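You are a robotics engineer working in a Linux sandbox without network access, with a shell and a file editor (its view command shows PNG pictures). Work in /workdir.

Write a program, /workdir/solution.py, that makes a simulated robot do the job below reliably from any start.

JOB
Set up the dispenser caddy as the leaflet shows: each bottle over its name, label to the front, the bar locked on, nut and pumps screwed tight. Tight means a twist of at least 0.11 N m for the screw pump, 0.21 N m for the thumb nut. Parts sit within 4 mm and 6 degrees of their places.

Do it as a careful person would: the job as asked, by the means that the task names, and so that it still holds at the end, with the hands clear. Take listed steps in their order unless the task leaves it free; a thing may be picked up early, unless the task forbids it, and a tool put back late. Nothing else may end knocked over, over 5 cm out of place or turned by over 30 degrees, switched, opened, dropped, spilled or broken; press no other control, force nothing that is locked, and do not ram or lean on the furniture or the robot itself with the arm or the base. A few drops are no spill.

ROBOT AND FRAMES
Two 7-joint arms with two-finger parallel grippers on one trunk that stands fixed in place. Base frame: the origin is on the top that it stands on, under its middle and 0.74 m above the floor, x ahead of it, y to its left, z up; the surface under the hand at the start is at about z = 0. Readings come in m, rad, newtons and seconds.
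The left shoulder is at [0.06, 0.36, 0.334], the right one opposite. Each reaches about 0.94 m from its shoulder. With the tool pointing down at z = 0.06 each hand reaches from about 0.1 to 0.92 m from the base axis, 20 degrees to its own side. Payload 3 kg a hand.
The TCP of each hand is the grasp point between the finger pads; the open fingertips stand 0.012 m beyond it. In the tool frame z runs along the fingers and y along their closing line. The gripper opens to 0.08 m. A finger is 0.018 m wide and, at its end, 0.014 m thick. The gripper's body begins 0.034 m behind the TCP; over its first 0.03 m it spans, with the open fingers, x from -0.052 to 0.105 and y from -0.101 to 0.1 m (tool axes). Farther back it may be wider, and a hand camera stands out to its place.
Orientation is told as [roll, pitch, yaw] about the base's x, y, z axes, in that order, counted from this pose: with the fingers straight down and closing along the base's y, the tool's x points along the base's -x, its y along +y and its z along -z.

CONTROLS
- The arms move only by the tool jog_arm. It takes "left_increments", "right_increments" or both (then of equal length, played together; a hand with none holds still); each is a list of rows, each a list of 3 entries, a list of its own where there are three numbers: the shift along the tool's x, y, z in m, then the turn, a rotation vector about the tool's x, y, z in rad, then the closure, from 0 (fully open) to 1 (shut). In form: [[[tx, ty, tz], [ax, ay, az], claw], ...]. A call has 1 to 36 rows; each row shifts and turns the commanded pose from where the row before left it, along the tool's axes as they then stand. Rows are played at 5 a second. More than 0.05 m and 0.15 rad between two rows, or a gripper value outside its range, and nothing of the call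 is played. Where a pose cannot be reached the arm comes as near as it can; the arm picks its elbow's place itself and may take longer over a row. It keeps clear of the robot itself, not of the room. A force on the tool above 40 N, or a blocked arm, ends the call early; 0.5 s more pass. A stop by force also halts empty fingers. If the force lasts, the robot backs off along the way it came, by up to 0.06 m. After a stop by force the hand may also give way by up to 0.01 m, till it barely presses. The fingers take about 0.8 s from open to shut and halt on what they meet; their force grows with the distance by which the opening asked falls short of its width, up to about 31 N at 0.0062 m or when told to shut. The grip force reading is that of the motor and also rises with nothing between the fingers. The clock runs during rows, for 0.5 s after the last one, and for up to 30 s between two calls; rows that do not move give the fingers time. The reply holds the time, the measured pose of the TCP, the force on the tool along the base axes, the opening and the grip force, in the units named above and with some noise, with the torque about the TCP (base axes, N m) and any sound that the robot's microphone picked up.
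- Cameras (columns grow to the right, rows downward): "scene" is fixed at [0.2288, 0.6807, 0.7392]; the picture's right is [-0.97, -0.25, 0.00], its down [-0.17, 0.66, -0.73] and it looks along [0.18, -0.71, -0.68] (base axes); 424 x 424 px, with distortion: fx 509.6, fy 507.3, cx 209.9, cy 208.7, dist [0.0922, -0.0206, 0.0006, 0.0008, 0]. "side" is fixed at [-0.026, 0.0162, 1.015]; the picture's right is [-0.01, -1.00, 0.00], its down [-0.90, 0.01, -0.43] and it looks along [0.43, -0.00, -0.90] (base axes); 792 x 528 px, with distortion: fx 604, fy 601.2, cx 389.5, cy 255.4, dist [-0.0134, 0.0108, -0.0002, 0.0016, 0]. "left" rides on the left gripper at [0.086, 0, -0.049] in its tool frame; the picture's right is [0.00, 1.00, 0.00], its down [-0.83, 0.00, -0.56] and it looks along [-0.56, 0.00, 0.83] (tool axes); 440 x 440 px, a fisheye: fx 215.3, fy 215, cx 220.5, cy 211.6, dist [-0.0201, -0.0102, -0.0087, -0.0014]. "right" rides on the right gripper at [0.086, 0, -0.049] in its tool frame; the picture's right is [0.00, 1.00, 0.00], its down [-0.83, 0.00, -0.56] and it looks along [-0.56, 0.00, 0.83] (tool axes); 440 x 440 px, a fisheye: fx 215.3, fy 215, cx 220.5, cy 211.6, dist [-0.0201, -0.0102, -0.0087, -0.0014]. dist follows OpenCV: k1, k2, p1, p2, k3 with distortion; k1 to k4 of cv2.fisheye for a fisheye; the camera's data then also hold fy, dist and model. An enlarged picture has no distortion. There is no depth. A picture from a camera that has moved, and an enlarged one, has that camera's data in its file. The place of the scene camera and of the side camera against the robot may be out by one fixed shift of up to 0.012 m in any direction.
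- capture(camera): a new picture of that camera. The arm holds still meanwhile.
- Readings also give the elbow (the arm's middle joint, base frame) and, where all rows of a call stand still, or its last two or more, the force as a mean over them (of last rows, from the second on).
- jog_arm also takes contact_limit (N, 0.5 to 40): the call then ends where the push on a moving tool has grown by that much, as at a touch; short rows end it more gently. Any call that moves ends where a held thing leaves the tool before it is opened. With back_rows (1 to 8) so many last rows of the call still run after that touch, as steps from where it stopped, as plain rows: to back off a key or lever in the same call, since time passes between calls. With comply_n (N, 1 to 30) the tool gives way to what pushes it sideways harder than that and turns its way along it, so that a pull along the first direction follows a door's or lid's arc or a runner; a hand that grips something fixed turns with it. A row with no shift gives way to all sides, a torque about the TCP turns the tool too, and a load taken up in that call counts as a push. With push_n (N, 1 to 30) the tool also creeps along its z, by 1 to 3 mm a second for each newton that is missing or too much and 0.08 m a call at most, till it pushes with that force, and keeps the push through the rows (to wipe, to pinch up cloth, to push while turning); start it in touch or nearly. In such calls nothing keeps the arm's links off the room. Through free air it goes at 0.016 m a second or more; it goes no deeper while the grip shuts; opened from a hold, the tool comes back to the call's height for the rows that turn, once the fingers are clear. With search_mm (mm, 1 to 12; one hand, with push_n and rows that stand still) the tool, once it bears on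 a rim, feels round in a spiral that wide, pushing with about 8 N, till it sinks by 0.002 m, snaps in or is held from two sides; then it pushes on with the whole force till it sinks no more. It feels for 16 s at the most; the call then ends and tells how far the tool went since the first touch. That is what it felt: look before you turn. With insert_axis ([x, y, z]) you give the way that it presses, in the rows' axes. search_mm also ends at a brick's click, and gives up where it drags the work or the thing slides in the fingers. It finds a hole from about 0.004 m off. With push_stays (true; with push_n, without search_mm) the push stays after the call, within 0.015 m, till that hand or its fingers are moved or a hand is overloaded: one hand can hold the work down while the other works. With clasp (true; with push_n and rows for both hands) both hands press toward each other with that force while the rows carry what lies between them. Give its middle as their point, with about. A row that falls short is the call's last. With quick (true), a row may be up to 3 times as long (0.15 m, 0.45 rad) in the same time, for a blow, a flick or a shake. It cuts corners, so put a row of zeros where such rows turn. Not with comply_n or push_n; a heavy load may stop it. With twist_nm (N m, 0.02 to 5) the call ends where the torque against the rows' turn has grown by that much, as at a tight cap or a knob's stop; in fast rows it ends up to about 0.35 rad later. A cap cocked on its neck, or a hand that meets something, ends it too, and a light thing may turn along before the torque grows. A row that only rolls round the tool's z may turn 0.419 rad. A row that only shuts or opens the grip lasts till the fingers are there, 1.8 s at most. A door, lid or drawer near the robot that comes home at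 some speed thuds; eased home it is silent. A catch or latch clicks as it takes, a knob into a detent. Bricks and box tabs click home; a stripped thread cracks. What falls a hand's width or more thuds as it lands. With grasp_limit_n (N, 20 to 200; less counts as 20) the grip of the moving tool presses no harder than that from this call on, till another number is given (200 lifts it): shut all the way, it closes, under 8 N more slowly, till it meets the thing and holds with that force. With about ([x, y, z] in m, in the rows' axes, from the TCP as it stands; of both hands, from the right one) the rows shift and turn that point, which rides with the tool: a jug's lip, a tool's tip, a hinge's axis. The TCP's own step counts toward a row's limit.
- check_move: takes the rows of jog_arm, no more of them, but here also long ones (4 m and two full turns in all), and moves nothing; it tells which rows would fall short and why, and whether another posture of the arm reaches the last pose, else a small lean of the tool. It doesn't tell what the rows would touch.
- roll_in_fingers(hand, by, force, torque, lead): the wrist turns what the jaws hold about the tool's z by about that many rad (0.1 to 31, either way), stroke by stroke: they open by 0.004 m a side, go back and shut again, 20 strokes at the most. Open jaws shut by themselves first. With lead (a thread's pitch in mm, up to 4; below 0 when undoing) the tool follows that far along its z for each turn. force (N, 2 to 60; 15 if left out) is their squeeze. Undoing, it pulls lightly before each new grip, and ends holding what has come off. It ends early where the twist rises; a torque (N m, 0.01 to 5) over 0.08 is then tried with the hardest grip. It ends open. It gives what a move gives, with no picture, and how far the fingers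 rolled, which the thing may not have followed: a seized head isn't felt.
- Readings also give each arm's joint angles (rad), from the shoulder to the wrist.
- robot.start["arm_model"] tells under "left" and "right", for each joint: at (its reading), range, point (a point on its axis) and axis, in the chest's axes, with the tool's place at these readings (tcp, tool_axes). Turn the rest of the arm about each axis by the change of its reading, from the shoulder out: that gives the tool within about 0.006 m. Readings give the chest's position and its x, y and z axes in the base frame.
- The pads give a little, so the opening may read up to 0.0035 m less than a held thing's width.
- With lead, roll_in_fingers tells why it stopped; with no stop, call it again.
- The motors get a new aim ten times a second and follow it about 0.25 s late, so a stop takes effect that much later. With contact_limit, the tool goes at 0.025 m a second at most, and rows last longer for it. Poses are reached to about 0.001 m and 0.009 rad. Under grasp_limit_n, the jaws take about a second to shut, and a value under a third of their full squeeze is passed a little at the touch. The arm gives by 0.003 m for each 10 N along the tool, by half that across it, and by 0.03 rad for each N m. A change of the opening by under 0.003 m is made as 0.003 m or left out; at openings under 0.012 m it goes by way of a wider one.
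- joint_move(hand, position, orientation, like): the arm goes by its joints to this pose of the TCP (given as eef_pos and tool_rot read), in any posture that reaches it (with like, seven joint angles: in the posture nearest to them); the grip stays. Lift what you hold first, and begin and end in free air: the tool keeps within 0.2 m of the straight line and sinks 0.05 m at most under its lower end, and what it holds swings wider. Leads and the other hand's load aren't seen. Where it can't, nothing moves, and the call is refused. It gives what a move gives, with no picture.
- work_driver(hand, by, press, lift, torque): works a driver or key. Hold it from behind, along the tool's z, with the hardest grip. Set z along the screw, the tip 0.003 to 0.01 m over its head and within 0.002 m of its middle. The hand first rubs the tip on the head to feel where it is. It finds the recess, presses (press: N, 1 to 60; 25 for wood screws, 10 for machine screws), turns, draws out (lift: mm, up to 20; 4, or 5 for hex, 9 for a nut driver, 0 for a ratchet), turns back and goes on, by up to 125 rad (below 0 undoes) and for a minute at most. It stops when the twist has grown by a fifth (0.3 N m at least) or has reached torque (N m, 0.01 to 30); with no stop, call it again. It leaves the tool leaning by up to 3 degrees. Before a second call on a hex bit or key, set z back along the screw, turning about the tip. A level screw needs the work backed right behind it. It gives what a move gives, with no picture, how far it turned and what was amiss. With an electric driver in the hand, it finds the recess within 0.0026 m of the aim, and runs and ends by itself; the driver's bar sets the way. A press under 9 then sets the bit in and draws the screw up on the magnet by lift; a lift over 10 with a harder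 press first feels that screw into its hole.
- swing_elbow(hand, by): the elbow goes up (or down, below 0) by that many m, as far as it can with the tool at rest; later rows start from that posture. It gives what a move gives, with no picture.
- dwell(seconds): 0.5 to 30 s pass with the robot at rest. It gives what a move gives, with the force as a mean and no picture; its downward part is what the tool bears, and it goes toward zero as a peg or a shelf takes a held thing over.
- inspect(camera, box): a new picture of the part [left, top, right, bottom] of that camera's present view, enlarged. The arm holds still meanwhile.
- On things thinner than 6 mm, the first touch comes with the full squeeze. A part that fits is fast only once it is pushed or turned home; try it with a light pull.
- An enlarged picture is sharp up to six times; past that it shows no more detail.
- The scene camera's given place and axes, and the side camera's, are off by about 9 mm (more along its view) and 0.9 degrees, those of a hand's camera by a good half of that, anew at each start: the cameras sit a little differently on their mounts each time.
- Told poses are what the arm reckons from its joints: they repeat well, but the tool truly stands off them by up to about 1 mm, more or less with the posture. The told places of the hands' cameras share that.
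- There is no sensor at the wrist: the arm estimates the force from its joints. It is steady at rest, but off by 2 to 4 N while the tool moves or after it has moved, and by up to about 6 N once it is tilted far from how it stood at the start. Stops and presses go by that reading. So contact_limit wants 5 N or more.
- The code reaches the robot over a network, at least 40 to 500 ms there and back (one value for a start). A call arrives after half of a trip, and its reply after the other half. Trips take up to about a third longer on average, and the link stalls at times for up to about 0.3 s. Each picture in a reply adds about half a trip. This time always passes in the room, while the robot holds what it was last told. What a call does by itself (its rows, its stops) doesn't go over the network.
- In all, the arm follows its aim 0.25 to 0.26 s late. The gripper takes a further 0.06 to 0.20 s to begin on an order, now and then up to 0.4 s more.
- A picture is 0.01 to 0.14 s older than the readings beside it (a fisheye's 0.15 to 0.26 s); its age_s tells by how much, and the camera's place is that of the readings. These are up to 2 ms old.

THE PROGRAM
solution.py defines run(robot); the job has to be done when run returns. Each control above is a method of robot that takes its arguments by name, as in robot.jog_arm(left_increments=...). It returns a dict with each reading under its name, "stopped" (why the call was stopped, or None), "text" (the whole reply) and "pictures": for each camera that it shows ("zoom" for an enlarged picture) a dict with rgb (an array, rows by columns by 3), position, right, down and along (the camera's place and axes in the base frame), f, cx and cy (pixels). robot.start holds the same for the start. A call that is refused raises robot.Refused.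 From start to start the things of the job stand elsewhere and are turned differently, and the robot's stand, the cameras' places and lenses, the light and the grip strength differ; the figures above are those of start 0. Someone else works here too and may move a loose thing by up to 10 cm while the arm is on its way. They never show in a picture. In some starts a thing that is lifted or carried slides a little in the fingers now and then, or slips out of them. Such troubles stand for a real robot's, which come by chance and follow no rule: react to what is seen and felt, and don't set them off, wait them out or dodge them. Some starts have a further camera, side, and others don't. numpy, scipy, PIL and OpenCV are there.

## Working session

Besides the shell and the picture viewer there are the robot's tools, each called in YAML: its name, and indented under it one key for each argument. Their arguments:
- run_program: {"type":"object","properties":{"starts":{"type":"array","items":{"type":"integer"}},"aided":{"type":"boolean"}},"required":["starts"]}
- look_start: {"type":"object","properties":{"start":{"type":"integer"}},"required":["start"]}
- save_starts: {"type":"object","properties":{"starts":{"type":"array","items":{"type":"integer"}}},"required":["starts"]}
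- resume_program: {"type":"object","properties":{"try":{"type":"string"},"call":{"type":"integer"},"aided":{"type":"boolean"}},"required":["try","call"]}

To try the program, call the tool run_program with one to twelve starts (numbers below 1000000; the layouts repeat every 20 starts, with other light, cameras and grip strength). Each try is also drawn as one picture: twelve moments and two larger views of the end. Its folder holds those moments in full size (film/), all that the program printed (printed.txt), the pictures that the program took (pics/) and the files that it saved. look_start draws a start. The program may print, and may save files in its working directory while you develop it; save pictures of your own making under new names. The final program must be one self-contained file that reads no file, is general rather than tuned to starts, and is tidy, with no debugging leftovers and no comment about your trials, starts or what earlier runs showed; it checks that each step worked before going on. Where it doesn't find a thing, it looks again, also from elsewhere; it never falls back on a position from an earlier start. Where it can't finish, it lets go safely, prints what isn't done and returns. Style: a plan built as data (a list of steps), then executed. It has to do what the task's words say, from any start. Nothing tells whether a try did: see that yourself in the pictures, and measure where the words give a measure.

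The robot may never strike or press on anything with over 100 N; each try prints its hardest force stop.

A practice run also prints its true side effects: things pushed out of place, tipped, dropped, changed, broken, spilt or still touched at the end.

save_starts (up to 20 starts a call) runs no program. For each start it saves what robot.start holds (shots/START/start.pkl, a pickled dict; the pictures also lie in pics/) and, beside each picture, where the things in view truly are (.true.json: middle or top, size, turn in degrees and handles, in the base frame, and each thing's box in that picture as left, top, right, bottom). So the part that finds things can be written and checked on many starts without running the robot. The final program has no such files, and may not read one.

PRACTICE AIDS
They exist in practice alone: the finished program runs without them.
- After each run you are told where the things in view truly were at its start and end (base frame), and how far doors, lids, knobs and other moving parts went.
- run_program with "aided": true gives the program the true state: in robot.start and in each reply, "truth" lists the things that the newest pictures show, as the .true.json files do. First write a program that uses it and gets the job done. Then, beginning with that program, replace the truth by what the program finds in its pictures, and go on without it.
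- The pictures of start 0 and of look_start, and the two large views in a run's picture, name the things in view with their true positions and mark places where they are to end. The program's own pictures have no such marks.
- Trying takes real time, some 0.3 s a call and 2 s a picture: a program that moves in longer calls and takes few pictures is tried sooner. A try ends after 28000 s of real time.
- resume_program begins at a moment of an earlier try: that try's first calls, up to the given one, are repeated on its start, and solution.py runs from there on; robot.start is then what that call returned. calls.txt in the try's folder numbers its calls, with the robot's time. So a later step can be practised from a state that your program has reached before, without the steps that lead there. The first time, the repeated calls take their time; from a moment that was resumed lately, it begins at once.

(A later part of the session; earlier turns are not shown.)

```bash
cd /workdir && cat src/d_find.py
```

```text
# ---------------------------------------------------------- finding things


def freedom(shift, turn, axes=np.eye(3)):
    """How far a thing may be off along and about some axes; a single number counts for all three."""
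    return np.kron(np.eye(2), axes) * np.r_[np.ones(3) * shift, np.ones(3) * turn]


RESTING = freedom((0.005, 0.005, 0), (0, 0, 0.15))
LOOSE = freedom(0.005, 0.15)
SEATED = freedom((0.0007, 0.0007, 0), (0, 0, 0.02))
THREADED = freedom((0.0007, 0.0007, 0.003), (0, 0, 0.2))


@dataclass
class Scene:
    """The things that there are, and where the table ends; walls stand at its right and back."""
    members: list
    left: float = 0.85
    right: float = -0.85
    back: float = 0.78

    @property
    def things(self):
        return [thing for thing in self.members if thing.pose is not None]

    def without(self, *things):
        return replace(self, members=[thing for thing in self.members if thing not in things])

    def on_table(self, points, margin=0.0):
        x, y = points[..., 0], points[..., 1]
        return (x > margin - 0.04) & (x < self.back - margin) & (y > self.right + margin) & (y < self.left - margin)

    def touches(self, shape, pose):
        """The share of a shape's surface that is in or at other things."""
        points = apply(pose, shape.skin)
        return np.any([thing.shape.distance(apply(inverse(thing.pose), points)) < 0.004 for thing in self.things], 0).mean()

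    def find_sides(self, views):
        xs, ys = np.arange(0.2, 0.45, 0.004), np.arange(-0.85, 0.85, 0.004)
        grid = np.stack(np.meshgrid(xs, ys, 0, indexing='ij'), -1)[:, :, 0]
        votes = np.zeros(grid.shape[:2])
        for view in views:
            seen = view.sees(grid.reshape(-1, 3), self.things).reshape(votes.shape)
            votes += seen * (sample(view.materials['table'], view.project(grid)) - 0.55)
        across = np.cumsum(votes.sum(0))
        self.right, self.left = ys[across.argmin()], ys[across.argmax()]


@dataclass
class Fit:
    pose: np.ndarray = None
    score: float = 0.0      # what the picture gains by the thing
    support: float = -1.0   # the same per area: from 1 down to -1, where its place is plainly empty
    match: float = 0.0      # the share of its silhouette that has the right colour
    area: float = 0.0       # about how much of it the views show
    outline: float = 0.0    # the share of its outline that lies on edges
    information: np.ndarray = None

    @property
    def merit(self):
        return (max(self.score, 0) + 1e-4 * self.good) * (0.2 + self.outline)

    @property
    def fair(self):
        """Enough to believe in a thing wherever it turns up."""
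        return self.support > 0.1 and self.match > 0.42 and self.outline > 0.33

    @property
    def present(self):
        """Enough to believe in a thing that was expected here."""
        return self.fair or self.outline > 0.38 and self.match * self.outline > 0.22

    @property
    def good(self):
        return self.support > -0.15 and self.match > 0.65 and self.outline > 0.52


class Evidence:
    """What some views say about a shape near a place."""

    def __init__(self, shape, centre, views, scene, reach=0.03):
        self.shape, self.centre, self.views, self.scene = shape, centre, views, scene
        size = 96 if shape.radius < 0.08 else 176
        self.windows = [Window(view, scene, shape.colours, centre, shape.radius + reach, size) for view in views]

    def rate(self, pose):
        score, right, area = np.sum([window.tally(self.shape, pose) for window in self.windows], 0)
        return Fit(pose, score, score / (area + 5e-5), (right + 3e-5) / (area + 5e-5), area)

    def climb(self, pose, play, rounds=14):
        """Improve a silhouette by random steps that shrink; the columns of play span the first steps."""
        random, best = np.random.default_rng(0), self.rate(pose)
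        for scale in np.geomspace(1, 0.1, rounds):
            for step in scale * random.normal(size=(16, 6)) * (random.random((16, 6)) < 0.6) @ play.T:
                trial = self.rate(nudged(best.pose, step, apply(best.pose, self.shape.middle)))
                best = trial if trial.score > best.score else best
        return best

    def sharpen(self, pose, play):
        """Fit the shape by its edges."""
        thing = Thing(self.shape, pose)
        outline, information = fit_edges(thing, self.views, self.scene, play)
        if self.shape.turned:
            thing.pose = frame(thing.pose[:3, 3], rotation(turn_onto(pose[:3, 2], thing.pose[:3, 2])) @ pose[:3, :3])
        return replace(self.rate(thing.pose), outline=outline, information=information)

    def settle(self, pose, play):
        """Fit the shape, which is about at a pose: by its edges alone, and by its silhouette first."""
        fits = [self.sharpen(start, play) for start in (pose, self.climb(pose, play, 8).pose)]
        return max(fits, key=lambda fit: fit.outline + 0.15 * fit.support - 8 * separation(pose, fit.pose)[0])

    def slide(self, fit):
        """A long shape fits fairly well when it is off lengthwise: see whether it fits better elsewhere on its line."""
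        if self.shape.radius < 0.08 or fit.outline > 0.75 or abs(fit.pose[2, 2]) < 0.99:
            return fit
        trials = [self.rate(fit.pose @ frame(side * x * X)) for x in np.arange(0.012, 0.11, 0.012) for side in (-1, 1)]
        other = self.settle(max(trials, key=lambda trial: trial.score).pose, RESTING)
        return other if other.outline > fit.outline + 0.06 and other.score > fit.score else fit

    def follow(self, pose, plays):
        """Fit the shape with the least of some ever wider plays that it needs."""
        def merit(fit):
            return fit.outline + 0.15 * fit.match - 8 * separation(pose, fit.pose)[0]

        best = self.sharpen(pose, plays[0])
        for play in plays[1:]:
            if best.outline < 0.75:
                wider = self.settle(pose, play)
                best = wider if merit(wider) > merit(best) + 0.05 else best
        return self.slide(best) if plays[-1] is RESTING else best


def evidence_on(item, views, scene):
    return Evidence(item.shape, item.middle, views, scene.without(item))


def best_of(item, poses, views, scene, play):
    """The fits of the most promising of some poses of an item, and of its twins."""
    known, rated, near_by = [], [], 0.01 + 0.3 * item.shape.radius
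    for pose in poses:
        middle = apply(pose, item.shape.middle)
        near = [evidence for evidence in known if np.linalg.norm(evidence.centre - middle) < near_by]
        if not near and len(known) < 6:
            known.append(Evidence(item.shape, middle, views, scene, near_by + 0.025))
            near = known[-1:]
        if near:
            rated.append((near[0].rate(pose), near[0]))
    if not rated:
        return []
    rated.sort(key=lambda pair: -pair[0].score)
    as_given = [evidence.sharpen(fit.pose, play) for fit, evidence in rated[:2]]
    for keep, rounds in ((12, 4), (3, 12)):
        rated = [(evidence.climb(fit.pose, play, rounds), evidence) for fit, evidence in rated[:keep]]
        rated.sort(key=lambda pair: -pair[0].score)
    best, evidence = rated[0]
    twins = [best.pose @ twin for twin in item.twins]
    twins = [evidence.climb(pose, play, 4) for pose in twins if lowest(item.shape, pose) > -0.008]
    fits = [evidence.settle(fit.pose, play) for fit in [best] + sorted(twins, key=lambda fit: -fit.score)[:3]]
    if play is RESTING:
        fits.append(evidence.slide(max(fits, key=lambda fit: fit.merit)))
    return as_given + fits


def locate(item, hints, views, scene):
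    """The best fit of an item: as hinted by poses and their play, resting anywhere, or else in any pose at all."""
    def searches():
        yield from hints
        yield seeds(item.shape, item.rests, views, scene), RESTING
        if item.grips:
            yield seeds(item.shape, [], views, scene), LOOSE

    best = Fit()
    for poses, play in searches():
        for fit in best_of(item, poses, views, scene, play):
            doubted = play is LOOSE and (fit.outline < best.outline + 0.05 or lowest(item.shape, fit.pose) < -0.002)
            if fit.merit > best.merit and not doubted and scene.touches(item.shape, fit.pose) < 0.85:
                best = fit
        if best.good:
            break
    if item.grips and best.pose is not None:
        middle = apply(best.pose, item.shape.middle)
        for rest in item.rests if item.shape.turned and middle[2] < 0.03 else ():
            poses = [spin(yaw * Z) @ rest for yaw in angles(8)]
            poses = [shifted(pose, (middle - apply(pose, item.shape.middle)) * (1, 1, 0)) for pose in poses]
            best = max([best] + best_of(item, poses, views, scene, RESTING), key=lambda fit: fit.merit)
        free = Evidence(item.shape, middle, views, scene).settle(best.pose, LOOSE)
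        if (free.outline > best.outline + 0.08 and lowest(item.shape, free.pose) > -0.002
                and np.dot(separation(free.pose, best.pose), (1, 0.03)) > 0.003 and scene.touches(item.shape, free.pose)):
            return free
    return best


BLANK, LETTERED = 0.007, 0.016


def label_faces(bottle):
    """For each face of a bottle: a grid of points where a label would be, and the way that the face looks."""
    grid = np.stack(np.meshgrid(np.arange(*LABEL[0], 0.0004), -BOTTLE_HALF, np.arange(*LABEL[1], 0.0004)), -1)[0]
    return [(apply(bottle.pose @ turn, grid), -(bottle.pose @ turn)[:3, 1]) for turn in bottle.same]


def lettering(face, view, scene):
    """How strongly a face shows level lines of print, or None where the view does not show it well."""
    grid, outward = face
    seen = view.detail.sees(grid[::4, ::4].reshape(-1, 3), scene.things)
    if seen.mean() < 0.97 or outward @ unit(view.eye - grid.mean((0, 1))) < 0.3:
        return None
    bands = np.log(sample(view.detail.rgb.mean(2), view.detail.project(grid)) + 20).mean(0)
    for _ in range(2):
        bands = bands - gaussian_filter1d(bands, 7)
    return np.abs(gaussian_filter1d(bands, 2)[6:-6]).mean()


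def read_label(bottle, views, scene):
    """Turn a bottle's pose so that its front is the labelled face; returns whether that face is known."""
    patterns = []
    for face in label_faces(bottle):
        seen = [value for value in (lettering(face, view, scene) for view in views) if value is not None]
        patterns.append(max(seen, default=(BLANK + LETTERED) / 2))
    bottle.pose = bottle.pose @ bottle.same[np.argmax(patterns)]
    return sum(value > LETTERED for value in patterns) == 1 or sum(value > BLANK for value in patterns) == 1


def calibrate(camera, item, views, scene):
    """Correct a camera's mount until its views agree on where an item stands; returns how far they still differ."""
    def unpack(values):
        return nudged(frame(), values[:6], 0 * Z), nudged(start, np.r_[values[6:8], 0, 0, 0, values[8]], start[:3, 3])

    def misfits(values):
        error, pose = unpack(values)
        return [step_between(pose, told @ error @ seen, apply(pose, item.shape.middle)) for told, seen, _ in sightings]

    def residuals(values):
        weighted = [weight @ misfit for (_, _, weight), misfit in zip(sightings, misfits(values))]
        return np.concatenate(weighted + [values[:6] / np.repeat((0.005, 0.01), 3)])

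    for play in [RESTING] + [freedom(0.004, 0.02)] * 3 + [freedom(0.002, 0.015)] * 2:
        start, sightings = item.pose, []
        for view in views:
            fit = evidence_on(item, [view], scene).settle(start, play)
            doubt = np.linalg.inv(fit.information + np.eye(6)) + np.diag(np.repeat((0.0005, 0.003), 3) ** 2)
            if play is RESTING:
                doubt += np.diag(np.repeat((0.002, 0.03), 3) ** 2)
            sightings.append((view.told, inverse(view.pose) @ fit.pose, np.linalg.inv(np.linalg.cholesky(doubt))))
        values = least_squares(residuals, np.zeros(9), x_scale=0.01, loss='soft_l1').x
        camera.error, item.pose = unpack(values)
    return max(np.linalg.norm(misfit[:3]) for misfit in misfits(values))
```

```bash
cd /workdir && cat src/e_arm.py
```

```text
# ------------------------------------------------------------------- arms

STEADY, EASY, SLOW, GENTLE = (0.025, 0.14), (0.005, 0.095), (0.005, 0.05), (0.001, 0.02)    # length and angle of a row
FULL_OPENING = 0.08
LIGHTEST, HARDEST = 20, 200     # limits of the grip
STANDOFF = 0.07     # how far from a part the hand stands ready
ROOMY = 0.02        # the gap to be kept while the arm swings
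SIDESTEPS = [0 * Z] + [0.06 * compass(angle) for angle in angles(6)]
OVERHANG = 0.08     # how far the arm may go beyond the right side of the table
PARKING = {'left': frame((0.32, 0.56, 0.52), DOWN), 'right': frame((0.36, -0.36, 0.56), DOWN)}
FLANKS = np.array([(0, -0.08, -0.06), (0, 0.08, -0.06)])    # points of a hand that keep away from the other arm's foot
LEVERS = np.array([0.4, 0.4, 0.3, 0.3, 0.1, 0.15, 0.1])     # about how far each joint moves the hand per radian


class Trouble(Exception):
    """Something did not go as it should."""


def backed(pose, distance=STANDOFF):
    return pose @ frame(-distance * Z)


def line_of(points, count=5):
    """Points spread along the lines that join some points."""
    return np.vstack([np.linspace(a, b, count) for a, b in zip(points, points[1:])])


class Room:
    """What a moving arm has to keep clear of: things, walls and the other arm where that is parked."""

    def __init__(self, scene):
        self.scene = scene
        self.points = np.vstack([apply(thing.pose, thing.shape.skin) for thing in scene.things])
        self.squares = np.sum(self.points ** 2, 1)
        self.complete = all(thing.pose is not None for thing in scene.members if isinstance(thing, Item))

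    def around(self, centre, radius):
        return self.points[self.points @ (2 * centre) - self.squares > centre @ centre - radius ** 2]

    def gap(self, thing):
        """How far a thing is from other things and the walls, up to 0.04."""
        shape = thing.shape
        local = apply(inverse(thing.pose), self.around(thing.middle, shape.radius + 0.04))
        near = local[((local < shape.low - 0.04) | (local > shape.high + 0.04)) @ np.ones(3) == 0]
        return min(shape.distance(near).min() if len(near) else 1, 0.04, self.wall_gap(thing.corners))

    def wall_gap(self, points):
        return min(points[:, 1].min() - self.scene.right + OVERHANG, self.scene.back - points[:, 0].max())

    def arm_gap(self, arm, pose):
        wrist, elbow = arm.joints(pose)
        along = elbow - wrist
        offsets = self.around(wrist + 0.35 * along, 0.25) - wrist
        offsets -= np.clip(offsets @ along / (along @ along), 0, 0.7)[:, None] * along
        apart = np.linalg.norm(arm.skeleton(pose)[:, None] - arm.other.parked_skeleton, axis=2).min()
        nearest = min(np.linalg.norm(offsets, axis=1).min(initial=1), wrist[2], self.wall_gap(np.array([wrist, elbow])))
        flanks = apply(pose, FLANKS)
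        from_foot = np.hypot(*(flanks - arm.other.shoulder).T[:2]) - np.interp(flanks[:, 2], (0.1, 0.15), (0.16, 0.185))
        return min(nearest - 0.07, 0.4 * (apart - 0.212), from_foot.min())

    def clearance(self, arm, poses, opening, load=None, hopeless=0.0):
        """The least gap on a way of the hand; a load is a thing with its pose in the tool's frame."""
        least = 0.04
        for pose in poses:
            hand = hand_at(pose, opening)
            least = min(least, self.gap(hand), self.arm_gap(arm, pose), 4 * hand.corners[:, 2].min())
            if load:
                carried = Thing(load.shape, pose @ load.pose)
                least = min(least, self.gap(carried), carried.corners[:, 2].min())
            if least < hopeless:
                break
        return least


class Linkage:
    """The joints of an arm, from the shoulder to the wrist."""

    def __init__(self, model, chest):
        self.points, self.axes = np.add(model['point'], chest), unit(np.array(model['axis']))
        self.zero, (self.low, self.high) = np.array(model['at']), np.transpose(model['range'])
        self.sense = np.sign(self.axes[0, 2])
        self.tool = frame(np.add(model['tcp'], chest), Rotation.from_matrix(np.transpose(model['tool_axes'])).as_matrix())

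    def forward(self, posture):
        """The tool's pose, and a point and the axis of each joint."""
        pose, points, axes = frame(), [], []
        for point, axis, turn in zip(self.points, self.axes, posture - self.zero):
            points.append(apply(pose, point))
            axes.append(pose[:3, :3] @ axis)
            pose = nudged(pose, np.r_[0, 0, 0, turn * axes[-1]], points[-1])
        return pose @ self.tool, np.array(points), np.array(axes)

    def solve(self, pose, posture):
        """The posture near a given one that reaches a pose with the elbow up, or None."""
        upright = np.array([0, 0, 1, 0, 0.16, 0, 0])
        for _ in range(20):
            tool, points, axes = self.forward(posture)
            miss = step_between(tool, pose, tool[:3, 3]) * np.repeat((300, 60), 3)
            jacobian = np.c_[300 * np.cross(axes, tool[:3, 3] - points), 60 * axes]
            step = np.linalg.solve(jacobian @ jacobian.T + np.diag(upright + 0.05), jacobian @ miss - upright * posture)
            posture = np.clip(posture + step / max(1, 2 * np.abs(step).max()), self.low + 0.06, self.high - 0.06)
            if np.abs(step).max() < 0.01 and np.linalg.norm(miss) < 0.5:
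                return posture if abs(posture[2]) < 0.5 else None
        return None


class Rig:
    """The robot with its newest readings."""

    def __init__(self, robot):
        self.robot, self.readings = robot, dict(robot.start)
        self.arms = {side: Arm(self, side) for side in SHOULDERS}

    def call(self, control, **arguments):
        try:
            reply = getattr(self.robot, control)(**arguments)
        except self.robot.Refused as refusal:
            raise Trouble(f'{control} was refused: {refusal}') from refusal
        self.readings.update(reply)
        return reply


class Arm:
    def __init__(self, rig, side):
        self.rig, self.side, self.shoulder, self.camera = rig, side, SHOULDERS[side], Camera()
        self.closure = float(np.clip(1 - self.opening / FULL_OPENING, 0, 1))
        self.linkage = Linkage(rig.readings['arm_model'][side], rig.readings['chest position'])
        self.held = self.grasp = self.held_width = None

    def reading(self, name):
        return np.array(self.rig.readings[f'{self.side}_{name}'], float)

    @property
    def pose(self):
        return frame(self.reading('eef_pos'), Rotation.from_euler('xyz', self.reading('tool_rot')).as_matrix() @ DOWN)

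    @property
    def opening(self):
        return float(self.reading('gripper_width'))

    @property
    def load(self):
        return self.held and Thing(self.held.shape, inverse(self.grasp))

    @property
    def other(self):
        return next(arm for arm in self.rig.arms.values() if arm is not self)

    @cached_property
    def parked_skeleton(self):
        return self.skeleton(PARKING[self.side])

    def twist(self, pose):
        """How far the wrist is turned from the middle of its range."""
        axes = rotation(-heading(pose[:3, 3] - self.shoulder) * Z) @ pose[:3, :3] @ DOWN
        return wrap(self.linkage.sense * heading(rotation(turn_onto(axes[:, 2], Z)) @ axes[:, 0]) - TURN / 8)

    def posture(self, pose):
        guess = [self.linkage.sense * heading(pose[:3, 3] - self.shoulder), 0, 0, 2.2, 0, 1, -self.twist(pose) - TURN / 8]
        return self.linkage.solve(pose, np.array(guess))

    def joints(self, pose, elbow=None):
        """About where the wrist and the elbow are at a pose."""
        axis = pose[:3, 2]
        flange = pose[:3, 3] - 0.2104 * axis
        outward = compass(heading(flange - self.shoulder)) + 0.3 * Z if elbow is None else flange - elbow
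        wrist = flange - 0.088 * unit(outward - (outward @ axis) * axis)
        span, direction = np.linalg.norm(wrist - self.shoulder), unit(wrist - self.shoulder)
        along = (span ** 2 + 0.3266 ** 2 - 0.3928 ** 2) / (2 * span)
        rise = np.sqrt(max(0.3266 ** 2 - along ** 2, 0)) * unit(Z - direction[2] * direction)
        return wrist, self.shoulder + along * direction + rise

    def skeleton(self, pose):
        wrist, elbow = self.joints(pose)
        return line_of([self.shoulder, elbow, wrist, apply(pose, -0.2 * Z), apply(pose, -0.06 * Z)])

    def strain(self, pose):
        """How awkward a pose is for this arm; infinite where it is out of reach."""
        wrist, twist, lean = self.joints(pose)[0], abs(self.twist(pose)), HALF - tilt_of(pose)
        span, apart = (np.linalg.norm(wrist - self.shoulder * (1, sign, 1)) for sign in (1, -1))
        if twist > 2.6 or lean > 1.05 or not 0.18 < span < 0.715:
            return np.inf
        excess = (twist - 1.9) / 0.6, (0.31 - span) / 0.06, (span - 0.6) / 0.08, (0.48 - apart) / 0.12
        return sum(max(value, 0) ** 2 for value in excess) + 2 * lean ** 2 + 0.5 * span

    def body(self):
        elbow = self.reading('elbow')
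        wrist = self.joints(self.pose, elbow)[0]
        return [hand_at(self.pose, self.opening), limb(self.shoulder, elbow, 0.085), limb(elbow, wrist, 0.075)]

    def perch(self, pose, height, room, opening, load):
        """A pose at a height, with room all round, that is a straight line away; or None."""
        needed = min(0.003, room.clearance(self, [pose], opening) - 0.002)
        for aside in SIDESTEPS:
            top = shifted(pose, max(height - pose[2, 3], 0) * Z + aside)
            line = between(pose, top, 0.02, 1)[::-1]
            if (room.clearance(self, [top], opening, load) > ROOMY
                    and room.clearance(self, line, opening, load if aside.any() else None, needed) > needed
                    and all(self.posture(pose) is not None for pose in line[::3]
                            if pose is line[0] or separation(pose, self.pose)[0] > 0.04)):
                return top
        return None

    def route(self, start, goal, room, opening, load=None):
        """The lowest clear way, or None: straight to a first pose, by the joints to the last but one, and straight on."""
        for height in (0, 0.08, 0.13, 0.17) * room.complete + (0.21, 0.26, 0.31, 0.37, 0.44):
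            last = self.perch(goal, height, room, opening, load)
            first = last is not None and self.perch(start, height, room, opening, load)
            if not np.ndim(first):
                continue
            midway = self.linkage.forward((self.posture(first) + self.posture(last)) / 2)[0]
            outward = 0.08 * compass(heading(midway[:3, 3] - self.shoulder))
            for detour in ([], [shifted(midway, outward)], [shifted(midway, -outward)]):
                postures = [self.posture(pose) for pose in [first, *detour, last]]
                poses = (self.linkage.forward(posture)[0] for a, b in zip(postures, postures[1:])
                         for posture in np.linspace(a, b, int(np.abs(b - a) @ LEVERS / 0.03) + 2))
                if all(map(np.ndim, postures)) and room.clearance(self, poses, opening, load, ROOMY) > ROOMY:
                    return [first, *detour, last, goal]
        return None

    def travel(self, route):
        self.go(route[:1])
        posture = self.posture(route[0])
        if np.abs(self.reading('joint angles') - posture).max() > 0.25:
            self.swing(route[0], posture)
        for stop in route[1:-1]:
            last, posture = posture, self.posture(stop)
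            for halt in np.linspace(last, posture, int(np.abs(posture - last)[:6].max() / 0.7) + 2)[1:-1]:
                self.swing(self.linkage.forward(halt)[0], halt)
            self.swing(stop, posture)
        self.go(route[-1:])

    def swing(self, pose, posture):
        """Go to a pose by the joints or, where the robot will not, by rows along the same way."""
        orientation = Rotation.from_matrix(pose[:3, :3] @ DOWN).as_euler('xyz')
        try:
            stopped = self.rig.call('joint_move', hand=self.side, position=pose[:3, 3].tolist(),
                                    orientation=orientation.tolist(), like=posture.tolist())['stopped']
        except Trouble:
            way = np.linspace(self.reading('joint angles'), posture, 8)[1:-1]
            stopped = self.move([self.linkage.forward(halt)[0] for halt in way] + [pose], STEADY)
        self.follow_load()
        if stopped:
            raise Trouble(f'the {self.side} arm was stopped: {stopped}')

    def rows(self, poses):
        steps = [inverse(a) @ b for a, b in zip([self.pose] + poses, poses)]
        rows = [[step[:3, 3].round(6).tolist(), rotation_vector(step[:3, :3]).round(6).tolist(), self.closure]
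                for step in steps]
        return {f'{self.side}_increments': rows}

    def reaches(self, *poses):
        verdicts = (self.rig.call('check_move', **self.rows([pose]))['text'] for pose in poses)
        return (all(self.posture(pose) is not None for pose in poses)
                and all('every row is in reach' in text or 'another posture' in text for text in verdicts))

    def move(self, path, pace, **limits):
        """Follow a path; returns why the robot stopped on the way, or None."""
        setbacks = 0
        while path:
            poses = along_path([self.pose] + path, *pace)
            now, path = poses[:36], poses[36:]
            stopped = self.rig.call('jog_arm', **self.rows(now), **limits)['stopped']
            self.follow_load()
            if stopped:
                return stopped
            misses = [np.dot(separation(self.pose, pose), (1, 0.15)) for pose in now]
            if misses[-1] > 0.012:
                setbacks, path = setbacks + 1, now[np.argmin(misses):] + path
                if setbacks > 3:
                    raise Trouble(f'the {self.side} arm cannot get there')
        return None

    def go(self, path, pace=STEADY, **limits):
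        if len(path) == 1 and np.dot(separation(self.pose, path[0]), (1, 0.1)) < 0.002:
            return
        stopped = self.move(path, pace, **limits)
        if stopped:
            raise Trouble(f'the {self.side} arm was stopped: {stopped}')

    def trim(self, pose):
        """Take up what the last move has left over."""
        for _ in range(2):
            if np.dot(separation(self.pose, pose), (1, 0.08)) > 0.0006:
                self.go([pose, pose], SLOW)

    def follow_load(self):
        if self.held:
            item, item.pose = self.held, self.pose @ inverse(self.grasp)
            if abs(self.opening - self.held_width) > 0.006 or self.opening < 0.0007:
                self.held = item.pose = None
                raise Trouble(f'the {item.name} has slipped')

    def grip(self, opening, force=HARDEST):
        self.closure = float(1 - opening / FULL_OPENING)
        self.rig.call('jog_arm', **self.rows([self.pose]), grasp_limit_n=force)
        self.rig.call('dwell', seconds=0.6)

    def open(self):
        if self.closure and not self.held:
            self.grip(FULL_OPENING)

    def take(self, part, grasp, force=HARDEST):
        """Go in to a part from where the hand stands ready, and shut the fingers on it."""
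        hand = part.pose @ grasp
        if not self.move([backed(hand, STANDOFF - 0.005), backed(hand, 0.01), hand], SLOW, contact_limit=12):
            self.trim(hand)
        if separation(self.pose, hand)[0] > 0.003:
            raise Trouble(f'the fingers met something on their way to the {part.name}')
        self.grip(0, force)
        if abs(self.opening - part.width(grasp)) > 0.004:
            raise Trouble(f'the fingers did not close on the {part.name}')
        self.held, self.grasp, self.held_width = part, inverse(part.pose) @ self.pose, self.opening

    def turn(self, sweep, pitch, pace, **limits):
        """Turn what the fingers hold, pressing lightly and following its thread; returns why the robot stopped, or None."""
        start = self.pose @ frame(0.0008 * Z)
        return self.move([start @ standing(angle * pitch / TURN * Z, angle) for angle in np.linspace(0, sweep, 3)], pace, **limits)

    def draw(self, hand, shift):
        """Go in from where the hand stands ready, press the fingertips on what is there and draw it along."""
        if not self.move([backed(hand, 0.008)], SLOW, contact_limit=10):
            self.move([backed(hand, -0.006)], GENTLE, contact_limit=7)
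        self.move([backed(self.pose, -0.002)], GENTLE)
        self.go([shifted(self.pose, shift)], SLOW, push_n=8)
        self.go([backed(self.pose)], SLOW)

    def let_go(self):
        self.held = None
        if self.closure == 1:
            self.grip(min(self.opening + FINGER_ROOM, FULL_OPENING))
        clear = backed(self.pose)
        if self.move([clear], SLOW, contact_limit=12):
            self.pull_free()
            self.go([clear], SLOW, contact_limit=12)

    def pull_free(self):
        """Get a finger out of the ribs of a part by a light, steady pull."""
        for lift in (0.014, 0.006, 0.005, 0.005, 0.005):
            self.go([backed(self.pose, lift)], SLOW)
            self.rig.call('dwell', seconds=15)
            if self.reading('contact_force')[2] > -7:
                return
        raise Trouble(f'a finger of the {self.side} hand is caught')

    def abandon(self):
        """Lower what is in the fingers onto whatever is under it, and let go."""
        if self.closure == 1:
            self.held = None
            self.move([shifted(self.pose, -self.pose[2, 3] * Z)], SLOW, contact_limit=7)
            self.let_go()

    def look(self, points=None):
        """A view of the hand's camera, with the part around some points enlarged."""
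        self.rig.call('dwell', seconds=0.6)
        self.follow_load()
        picture = self.rig.call('capture', camera=self.side)['pictures'][self.side]
        view = View(picture, self.camera, [thing for arm in self.rig.arms.values() for thing in arm.body()])
        if points is not None:
            pixels = np.clip(view.project(points), 0, view.size)
            half = int(np.clip(np.ptp(pixels, axis=0).max() / 2 + 12, 37, 150))
            centre = np.clip((pixels.min(0) + pixels.max(0)) / 2, half, view.size - half).astype(int)
            zoom = self.rig.call('inspect', camera=self.side, box=np.r_[centre - half, centre + half].tolist())
            view.detail = View(zoom['pictures']['zoom'], self.camera, view.screens)
        return view
```

```bash
cd /workdir && cat src/f_plan.py
```

```text
# ---------------------------------------------------------- planning moves

SNUG = 0.0015
BACKS = (0, 0.0025, 0.005, 0.0095, 0.018, 0.025)   # how far short of a grip's spot the hand may stay


@dataclass(eq=False)
class Place:
    """Where a part can be put: a pose on another thing or, with no anchor, on the table."""
    offset: np.ndarray
    anchor: Item = None
    stops: tuple = (0.025,)     # heights above it from which the hand takes aim
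    slack: float = 0.003        # how much higher the part may come to rest
    aimed: bool = True          # whether it matters just how the part sits in the fingers
    cost: float = 0.0           # how awkward it is to go on from here
    aside: float = 0.0          # how far the hand steps aside at the first stop to see past the part
    thread: float = 0.0         # how far the part is screwed down from here
    turned: float = 0.0         # the angle by which the part that sits here has been screwed in
    first_yaw: float = 0.0      # its yaw on the anchor before that

    @property
    def pose(self):
        return self.anchor.pose @ self.offset if self.anchor else self.offset

    def entrance(self, grasp):
        return shifted(self.pose, self.stops[0] * Z) @ grasp @ frame(self.aside * Y)

    def threaded(self, pose):
        """A screw part's pose, set upright and no lower than its thread goes."""
        return standing(np.r_[pose[:2, 3], max(pose[2, 3], self.pose[2, 3] - self.thread)], heading(pose[:3, 0]))

    def holds(self, part):
        """Whether a part sits here; a screwed part may have any yaw, and may have sunk along its thread."""
        if part.pose is None or self.anchor.pose is None:
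            return False
        step = step_between(self.pose, part.pose, part.pose[:3, 3])
        turn = tilt_of(part.pose) if part.sides > 4 else np.linalg.norm(step[3:])
        return np.hypot(*step[:2]) < 0.004 and -0.0035 - self.thread < step[2] < 0.0035 and turn < 0.1


def hand_fits(arm, pose, opening, room):
    """How much room the hand has on its way in to a pose, or out of it."""
    return room.clearance(arm, [backed(pose, back) for back in (0, 0.012, 0.025, 0.045, STANDOFF)], opening)


def cramp(gap):
    return max(0.008 - gap, 0) / 0.006 if gap > SNUG else np.inf


def holds_on(part, pose, fineness=1):
    """For each direction from which the hand can come at a part: costs and grasps, the hand's poses in its frame."""
    up, holds = pose[2, :3], []
    level = heading(up) if abs(up[2]) < 0.98 else 0.0
    for sides in {grip.sides for grip in part.grips if fineness > 1 or grip.sides <= part.sides}:
        offers = [(0.3 * rank + 40 * back, grip.spot, back) for rank, grip in enumerate(part.grips) if grip.sides == sides
                  for back in BACKS if back < 0.01 or part.shape.distance(grip.spot[None]) < 0.003 - back]
        if not sides:
            holds += [[(3, backed(frame(offers[0][1], rotation(side * Z) @ rotation(end * X)), 0.0163))]
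                      for side in level + angles(24) for end in (QUARTER, -QUARTER)]
        for side, lean in itertools.product(level + angles(sides * fineness) if sides > 4 else angles(sides), angles(24 * fineness)):
            axes = rotation(side * Z) @ rotation(lean * Y) @ DOWN
            holds.append([(cost, backed(frame(spot, axes), back)) for cost, spot, back in offers])
    return [[(cost + 4 * abs(up @ grasp[:3, 1]), grasp) for cost, grasp in group] for group in holds
            if up @ group[0][1][:3, 2] < -0.55 and abs(up @ group[0][1][:3, 1]) < 0.6]


def cheapest_first(options, refine):
    """Refine options, each a cost and more and the cheapest first, into dearer variants; yields these in that order."""
    waiting, count = [], itertools.count()
    for option in itertools.chain(options, [(np.inf,)]):
        while waiting and waiting[0][0] <= option[0]:
            yield heapq.heappop(waiting)[2]
        if option[0] == np.inf:
            return
        for variant in refine(*option):
            if variant[0] < np.inf:
                heapq.heappush(waiting, (variant[0], next(count), variant))


def ways_out(part, room):
    """Lists of offsets along which a part comes free of its neighbours, the plainest first."""
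    axis = part.pose[:3, 2]
    ways = [[(0.03 - part.shape.low[2]) * axis]] if axis[2] > 0.95 else []
    ways.append([0.04 * Z])
    for distance, direction in itertools.product((0.02, 0.045, 0.075, 0.11), [axis, -axis, *map(compass, angles(12))]):
        slide = 0.003 * Z + distance * direction
        if slide[2] > 0:
            ways.append([0.003 * Z, slide, slide + 0.04 * Z])
    allowed = min(room.gap(part), 0) - 0.0015
    for way in ways:
        poses = along_path([shifted(part.pose, offset) for offset in [0 * Z] + way + [way[-1] + 0.1 * Z]], 0.005, 1)
        if all(room.gap(Thing(part.shape, pose)) > allowed for pose in poses):
            yield way


def ways_along(part, arms, room, reach):
    """Shifts along the table, up to some reach, that leave a part easier to take; the best first."""
    grasps = [grasp for group in holds_on(part, part.pose) for _, grasp in group[3::4]]
    grasps = grasps[::len(grasps) // 30 + 1]

    def ease(shift):
        hands = [(arm, shifted(part.pose, shift) @ grasp, part.opening(grasp)) for arm in arms for grasp in grasps]
        return sum(1 / (1 + arm.strain(hand)) for arm, hand, opening in hands if arm.strain(hand) < np.inf
                   and room.clearance(arm, [hand, backed(hand, 0.04)], opening, hopeless=0.004) > 0.004)

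    allowed, present, rated = min(room.gap(part), 0.003) - 0.002, ease(0 * Z), []
    for direction in heading(part.pose[:3, 0] if abs(part.pose[2, 2]) > 0.5 else part.pose[:3, 2]) + angles(16):
        for step in range(1, round(reach / 0.008) + 1):
            shift = 0.008 * step * compass(direction)
            moved = Thing(part.shape, shifted(part.pose, shift))
            if room.gap(moved) < allowed or not room.scene.on_table(moved.corners, 0.04).all():
                break
            if step % 5 == 0:
                rated.append(((ease(shift) - present) / (15 + step), shift))
    return [shift for merit, shift in sorted(rated, key=lambda pair: -pair[0]) if merit > 0]


def touches_on(part):
    """Poses of the hand in which its shut fingertips rest on top of a part."""
    above = [apply(part.pose, grip.spot) + 0.1 * Z for grip in part.grips if grip.width == part.grips[0].width]
    tops = [point - part.entry(point, -Z[None], 0)[0] * Z for point in above]
    for yaw, lean in itertools.product(angles(24), (0, -0.25, 0.25, -0.5, 0.5)):
        axes = rotation(yaw * Z) @ rotation(lean * Y) @ DOWN
        tip = axes @ (-0.009 * np.sign(round(axes[2, 0], 3)), 0, 0.012)
        for top in tops:
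            yield frame(top - tip, axes)


def way_to_place(arm, part, grasp, start, place, room):
    """The hand's route with a part to the entrance of a place, or None where it does not fit."""
    hand, entrance = place.pose @ grasp, place.entrance(grasp)
    gap = room.clearance(arm, between(hand, entrance, 0.015, 1), part.width(grasp))
    if min(gap, hand_fits(arm, hand, part.opening(grasp), room)) > SNUG and arm.posture(backed(hand)) is not None:
        return arm.route(start, entrance, room, part.width(grasp), Thing(part.shape, inverse(grasp)))
    return None


class Picks:
    """The ways of taking a part out of a scene that holds everything else; each arm comes with a cost."""

    def __init__(self, part, scene, arms, fineness=1):
        self.part, self.rest, self.room = part, Room(scene), Room(replace(scene, members=scene.members + [part]))
        self.holds, self.ways = holds_on(part, part.pose, fineness), list(itertools.islice(ways_out(part, self.rest), 5))
        hands = [part.pose @ group[0][1] for group in self.holds]
        self.starts = sorted(((cost + arm.strain(hand) + 2 * part.tried(arm, hand), arm, i)
                              for arm, cost in arms.items() for i, hand in enumerate(hands)), key=lambda start: start[0])
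        self.leaving, self.in_reach = lru_cache(None)(self.leaving), lru_cache(None)(self.in_reach)

    def leaving(self, arm, i, k):
        """How cramped a hold is, and the way out with it, or None."""
        grasp = self.holds[i][k][1]
        hand = self.part.pose @ grasp
        cost = cramp(hand_fits(arm, hand, self.part.opening(grasp), self.room))
        for way in self.ways if cost < np.inf and arm.posture(hand) is not None else ():
            poses = along_path([shifted(hand, offset) for offset in [0 * Z] + way], 0.012, 1)
            if self.rest.clearance(arm, poses, self.part.width(grasp)) > SNUG:
                return cost, way
        return np.inf, None

    def in_reach(self, arm, i, k):
        grasp = self.holds[i][k][1]
        return arm.route(PARKING[arm.side], backed(self.part.pose @ grasp), self.room, self.part.opening(grasp)) is not None

    def destinations(self, places, cost, arm, i):
        if any(self.leaving(arm, i, k)[1] for k in range(len(self.holds[i]))):
            for place in places:
                yield cost + arm.strain(place.pose @ self.holds[i][0][1]) + place.cost, arm, i, place

    def variants(self, cost, arm, i, place):
        found = []
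        for k, (extra, grasp) in enumerate(self.holds[i]):
            tight, way = self.leaving(arm, i, k)
            if way:
                tight += cramp(hand_fits(arm, place.pose @ grasp, self.part.opening(grasp), self.rest))
                found.append((cost + extra + tight, arm, i, k, way, place))
                if tight == 0:
                    break
        return sorted(found, key=lambda variant: variant[0])[:2]

    def towards(self, places):
        """Arm, grasp, way out and place for bringing the part to one of some places, the best first."""
        options = cheapest_first(cheapest_first(self.starts, partial(self.destinations, places)), self.variants)
        for _, arm, i, k, way, place in itertools.islice((option for option in options if self.in_reach(*option[1:4])), 40):
            grasp = self.holds[i][k][1]
            if way_to_place(arm, self.part, grasp, shifted(self.part.pose @ grasp, way[-1]), place, self.rest):
                yield arm, grasp, way, place


def free_spots(room):
    """For each arm, the three spots of the table within easy reach that have the most room around them."""
    low = room.points[room.points[:, 2] < 0.2, :2]
    for shoulder in SHOULDERS.values():
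        spots = np.array([shoulder * (1, 1, 0) + reach * compass(bearing)
                          for reach in np.arange(0.3, 0.56, 0.03) for bearing in np.arange(-1.5, 1.55, 0.1)])
        spots = spots[room.scene.on_table(spots, 0.1)]
        merits = np.array([min(np.linalg.norm(low - spot[:2], axis=1).min(), room.wall_gap(spot[None]) - 0.06, 0.16)
                           - 0.05 * np.linalg.norm(spot[:2] - (0.35, 0.7 * shoulder[1])) for spot in spots])
        for _ in range(3):
            best = spots[merits.argmax()]
            merits -= np.linalg.norm(spots - best, axis=1) < 0.12
            yield best


def places_as_held(part, grasp, room):
    """Places on the table that keep the hand upright, however the part lies in it."""
    for spot, yaw in itertools.product(free_spots(room), angles(8)):
        pose = frame(spot, rotation(yaw * Z) @ DOWN) @ inverse(grasp)
        yield Place(shifted(pose, max(-lowest(part.shape, pose), 0.018) * Z), slack=0.02, aimed=False)


def rated_places(part, places, onward, room):
    """The places that have room for a part, each with the cost of the best of some onward holds there."""
    grasps = np.reshape([grasp for _, _, grasp in onward], (-1, 4, 4))

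    def onward_cost(place):
        hands = place.pose @ grasps
        level = np.flatnonzero((np.abs(hands[:, 2, 1]) < 0.3) & (hands[:, 2, 2] < -0.55))
        for cost, i in sorted((onward[i][0] + onward[i][1].strain(hands[i]), i) for i in level)[:6]:
            poses = [hands[i], backed(hands[i]), shifted(backed(hands[i]), 0.05 * Z)]
            if cost < 30 and room.clearance(onward[i][1], poses, part.opening(grasps[i])) > 0.004:
                return cost
        return 30

    return [replace(place, cost=place.cost + onward_cost(place)) for place in places
            if place.anchor or np.isclose(place.pose[2, 3], REST_TOP) or room.gap(Thing(part.shape, place.pose)) > 0.03]


def final_holds(part, arms, room, leans):
    """Cost, arm and grasp of the best ways of holding a part at its goals, with a lean in some range."""
    options = [(arm.strain(goal.pose @ grasp), arm, grasp, goal.pose @ grasp) for goal in part.goals for arm in arms
               for grasp in (group[:4][-1][1] for group in holds_on(part, goal.pose)) if leans[0] < HALF - tilt_of(grasp) < leans[1]]
    options = ((cost + cramp(hand_fits(arm, hand, part.opening(grasp), room)), arm, grasp)
               for cost, arm, grasp, hand in sorted(options, key=lambda option: option[0])
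               if cost < np.inf and arm.posture(backed(hand)) is not None)
    return list(itertools.islice((option for option in options if option[0] < np.inf), 60))


def viewpoints(centre):
    """Cost, eye and the hand's poses that put its camera there with a point in view."""
    for azimuth, slant, distance in itertools.product(angles(16), (0.5, 0.8), (0.22, 0.3, 0.4)):
        eye = centre + distance * (np.sin(slant) * compass(azimuth) + np.cos(slant) * Z)
        for dip, skew in ((0, 0), (-0.3, 0), (0.3, 0), (0, -0.6), (0, 0.6)):
            axes = rotation((azimuth + HALF + skew) * Z) @ rotation((CAMERA_SLANT - slant + dip) * Y) @ DOWN
            yield 5 * distance + abs(dip) + abs(skew), tuple(eye), frame(eye - axes @ CAMERA, axes)


def marks_on(item):
    """Points of an item that are worth seeing, with the directions that they face."""
    if item.sides == 4:
        return map(np.array, zip(*[(grid[i, j], outward) for grid, outward in label_faces(item)
                                   for i in (0, -1) for j in (0, -1)]))
    outward = np.array([compass(angle) for angle in angles(16)])
    return apply(item.pose, item.spot) + 0.012 * outward, outward
```

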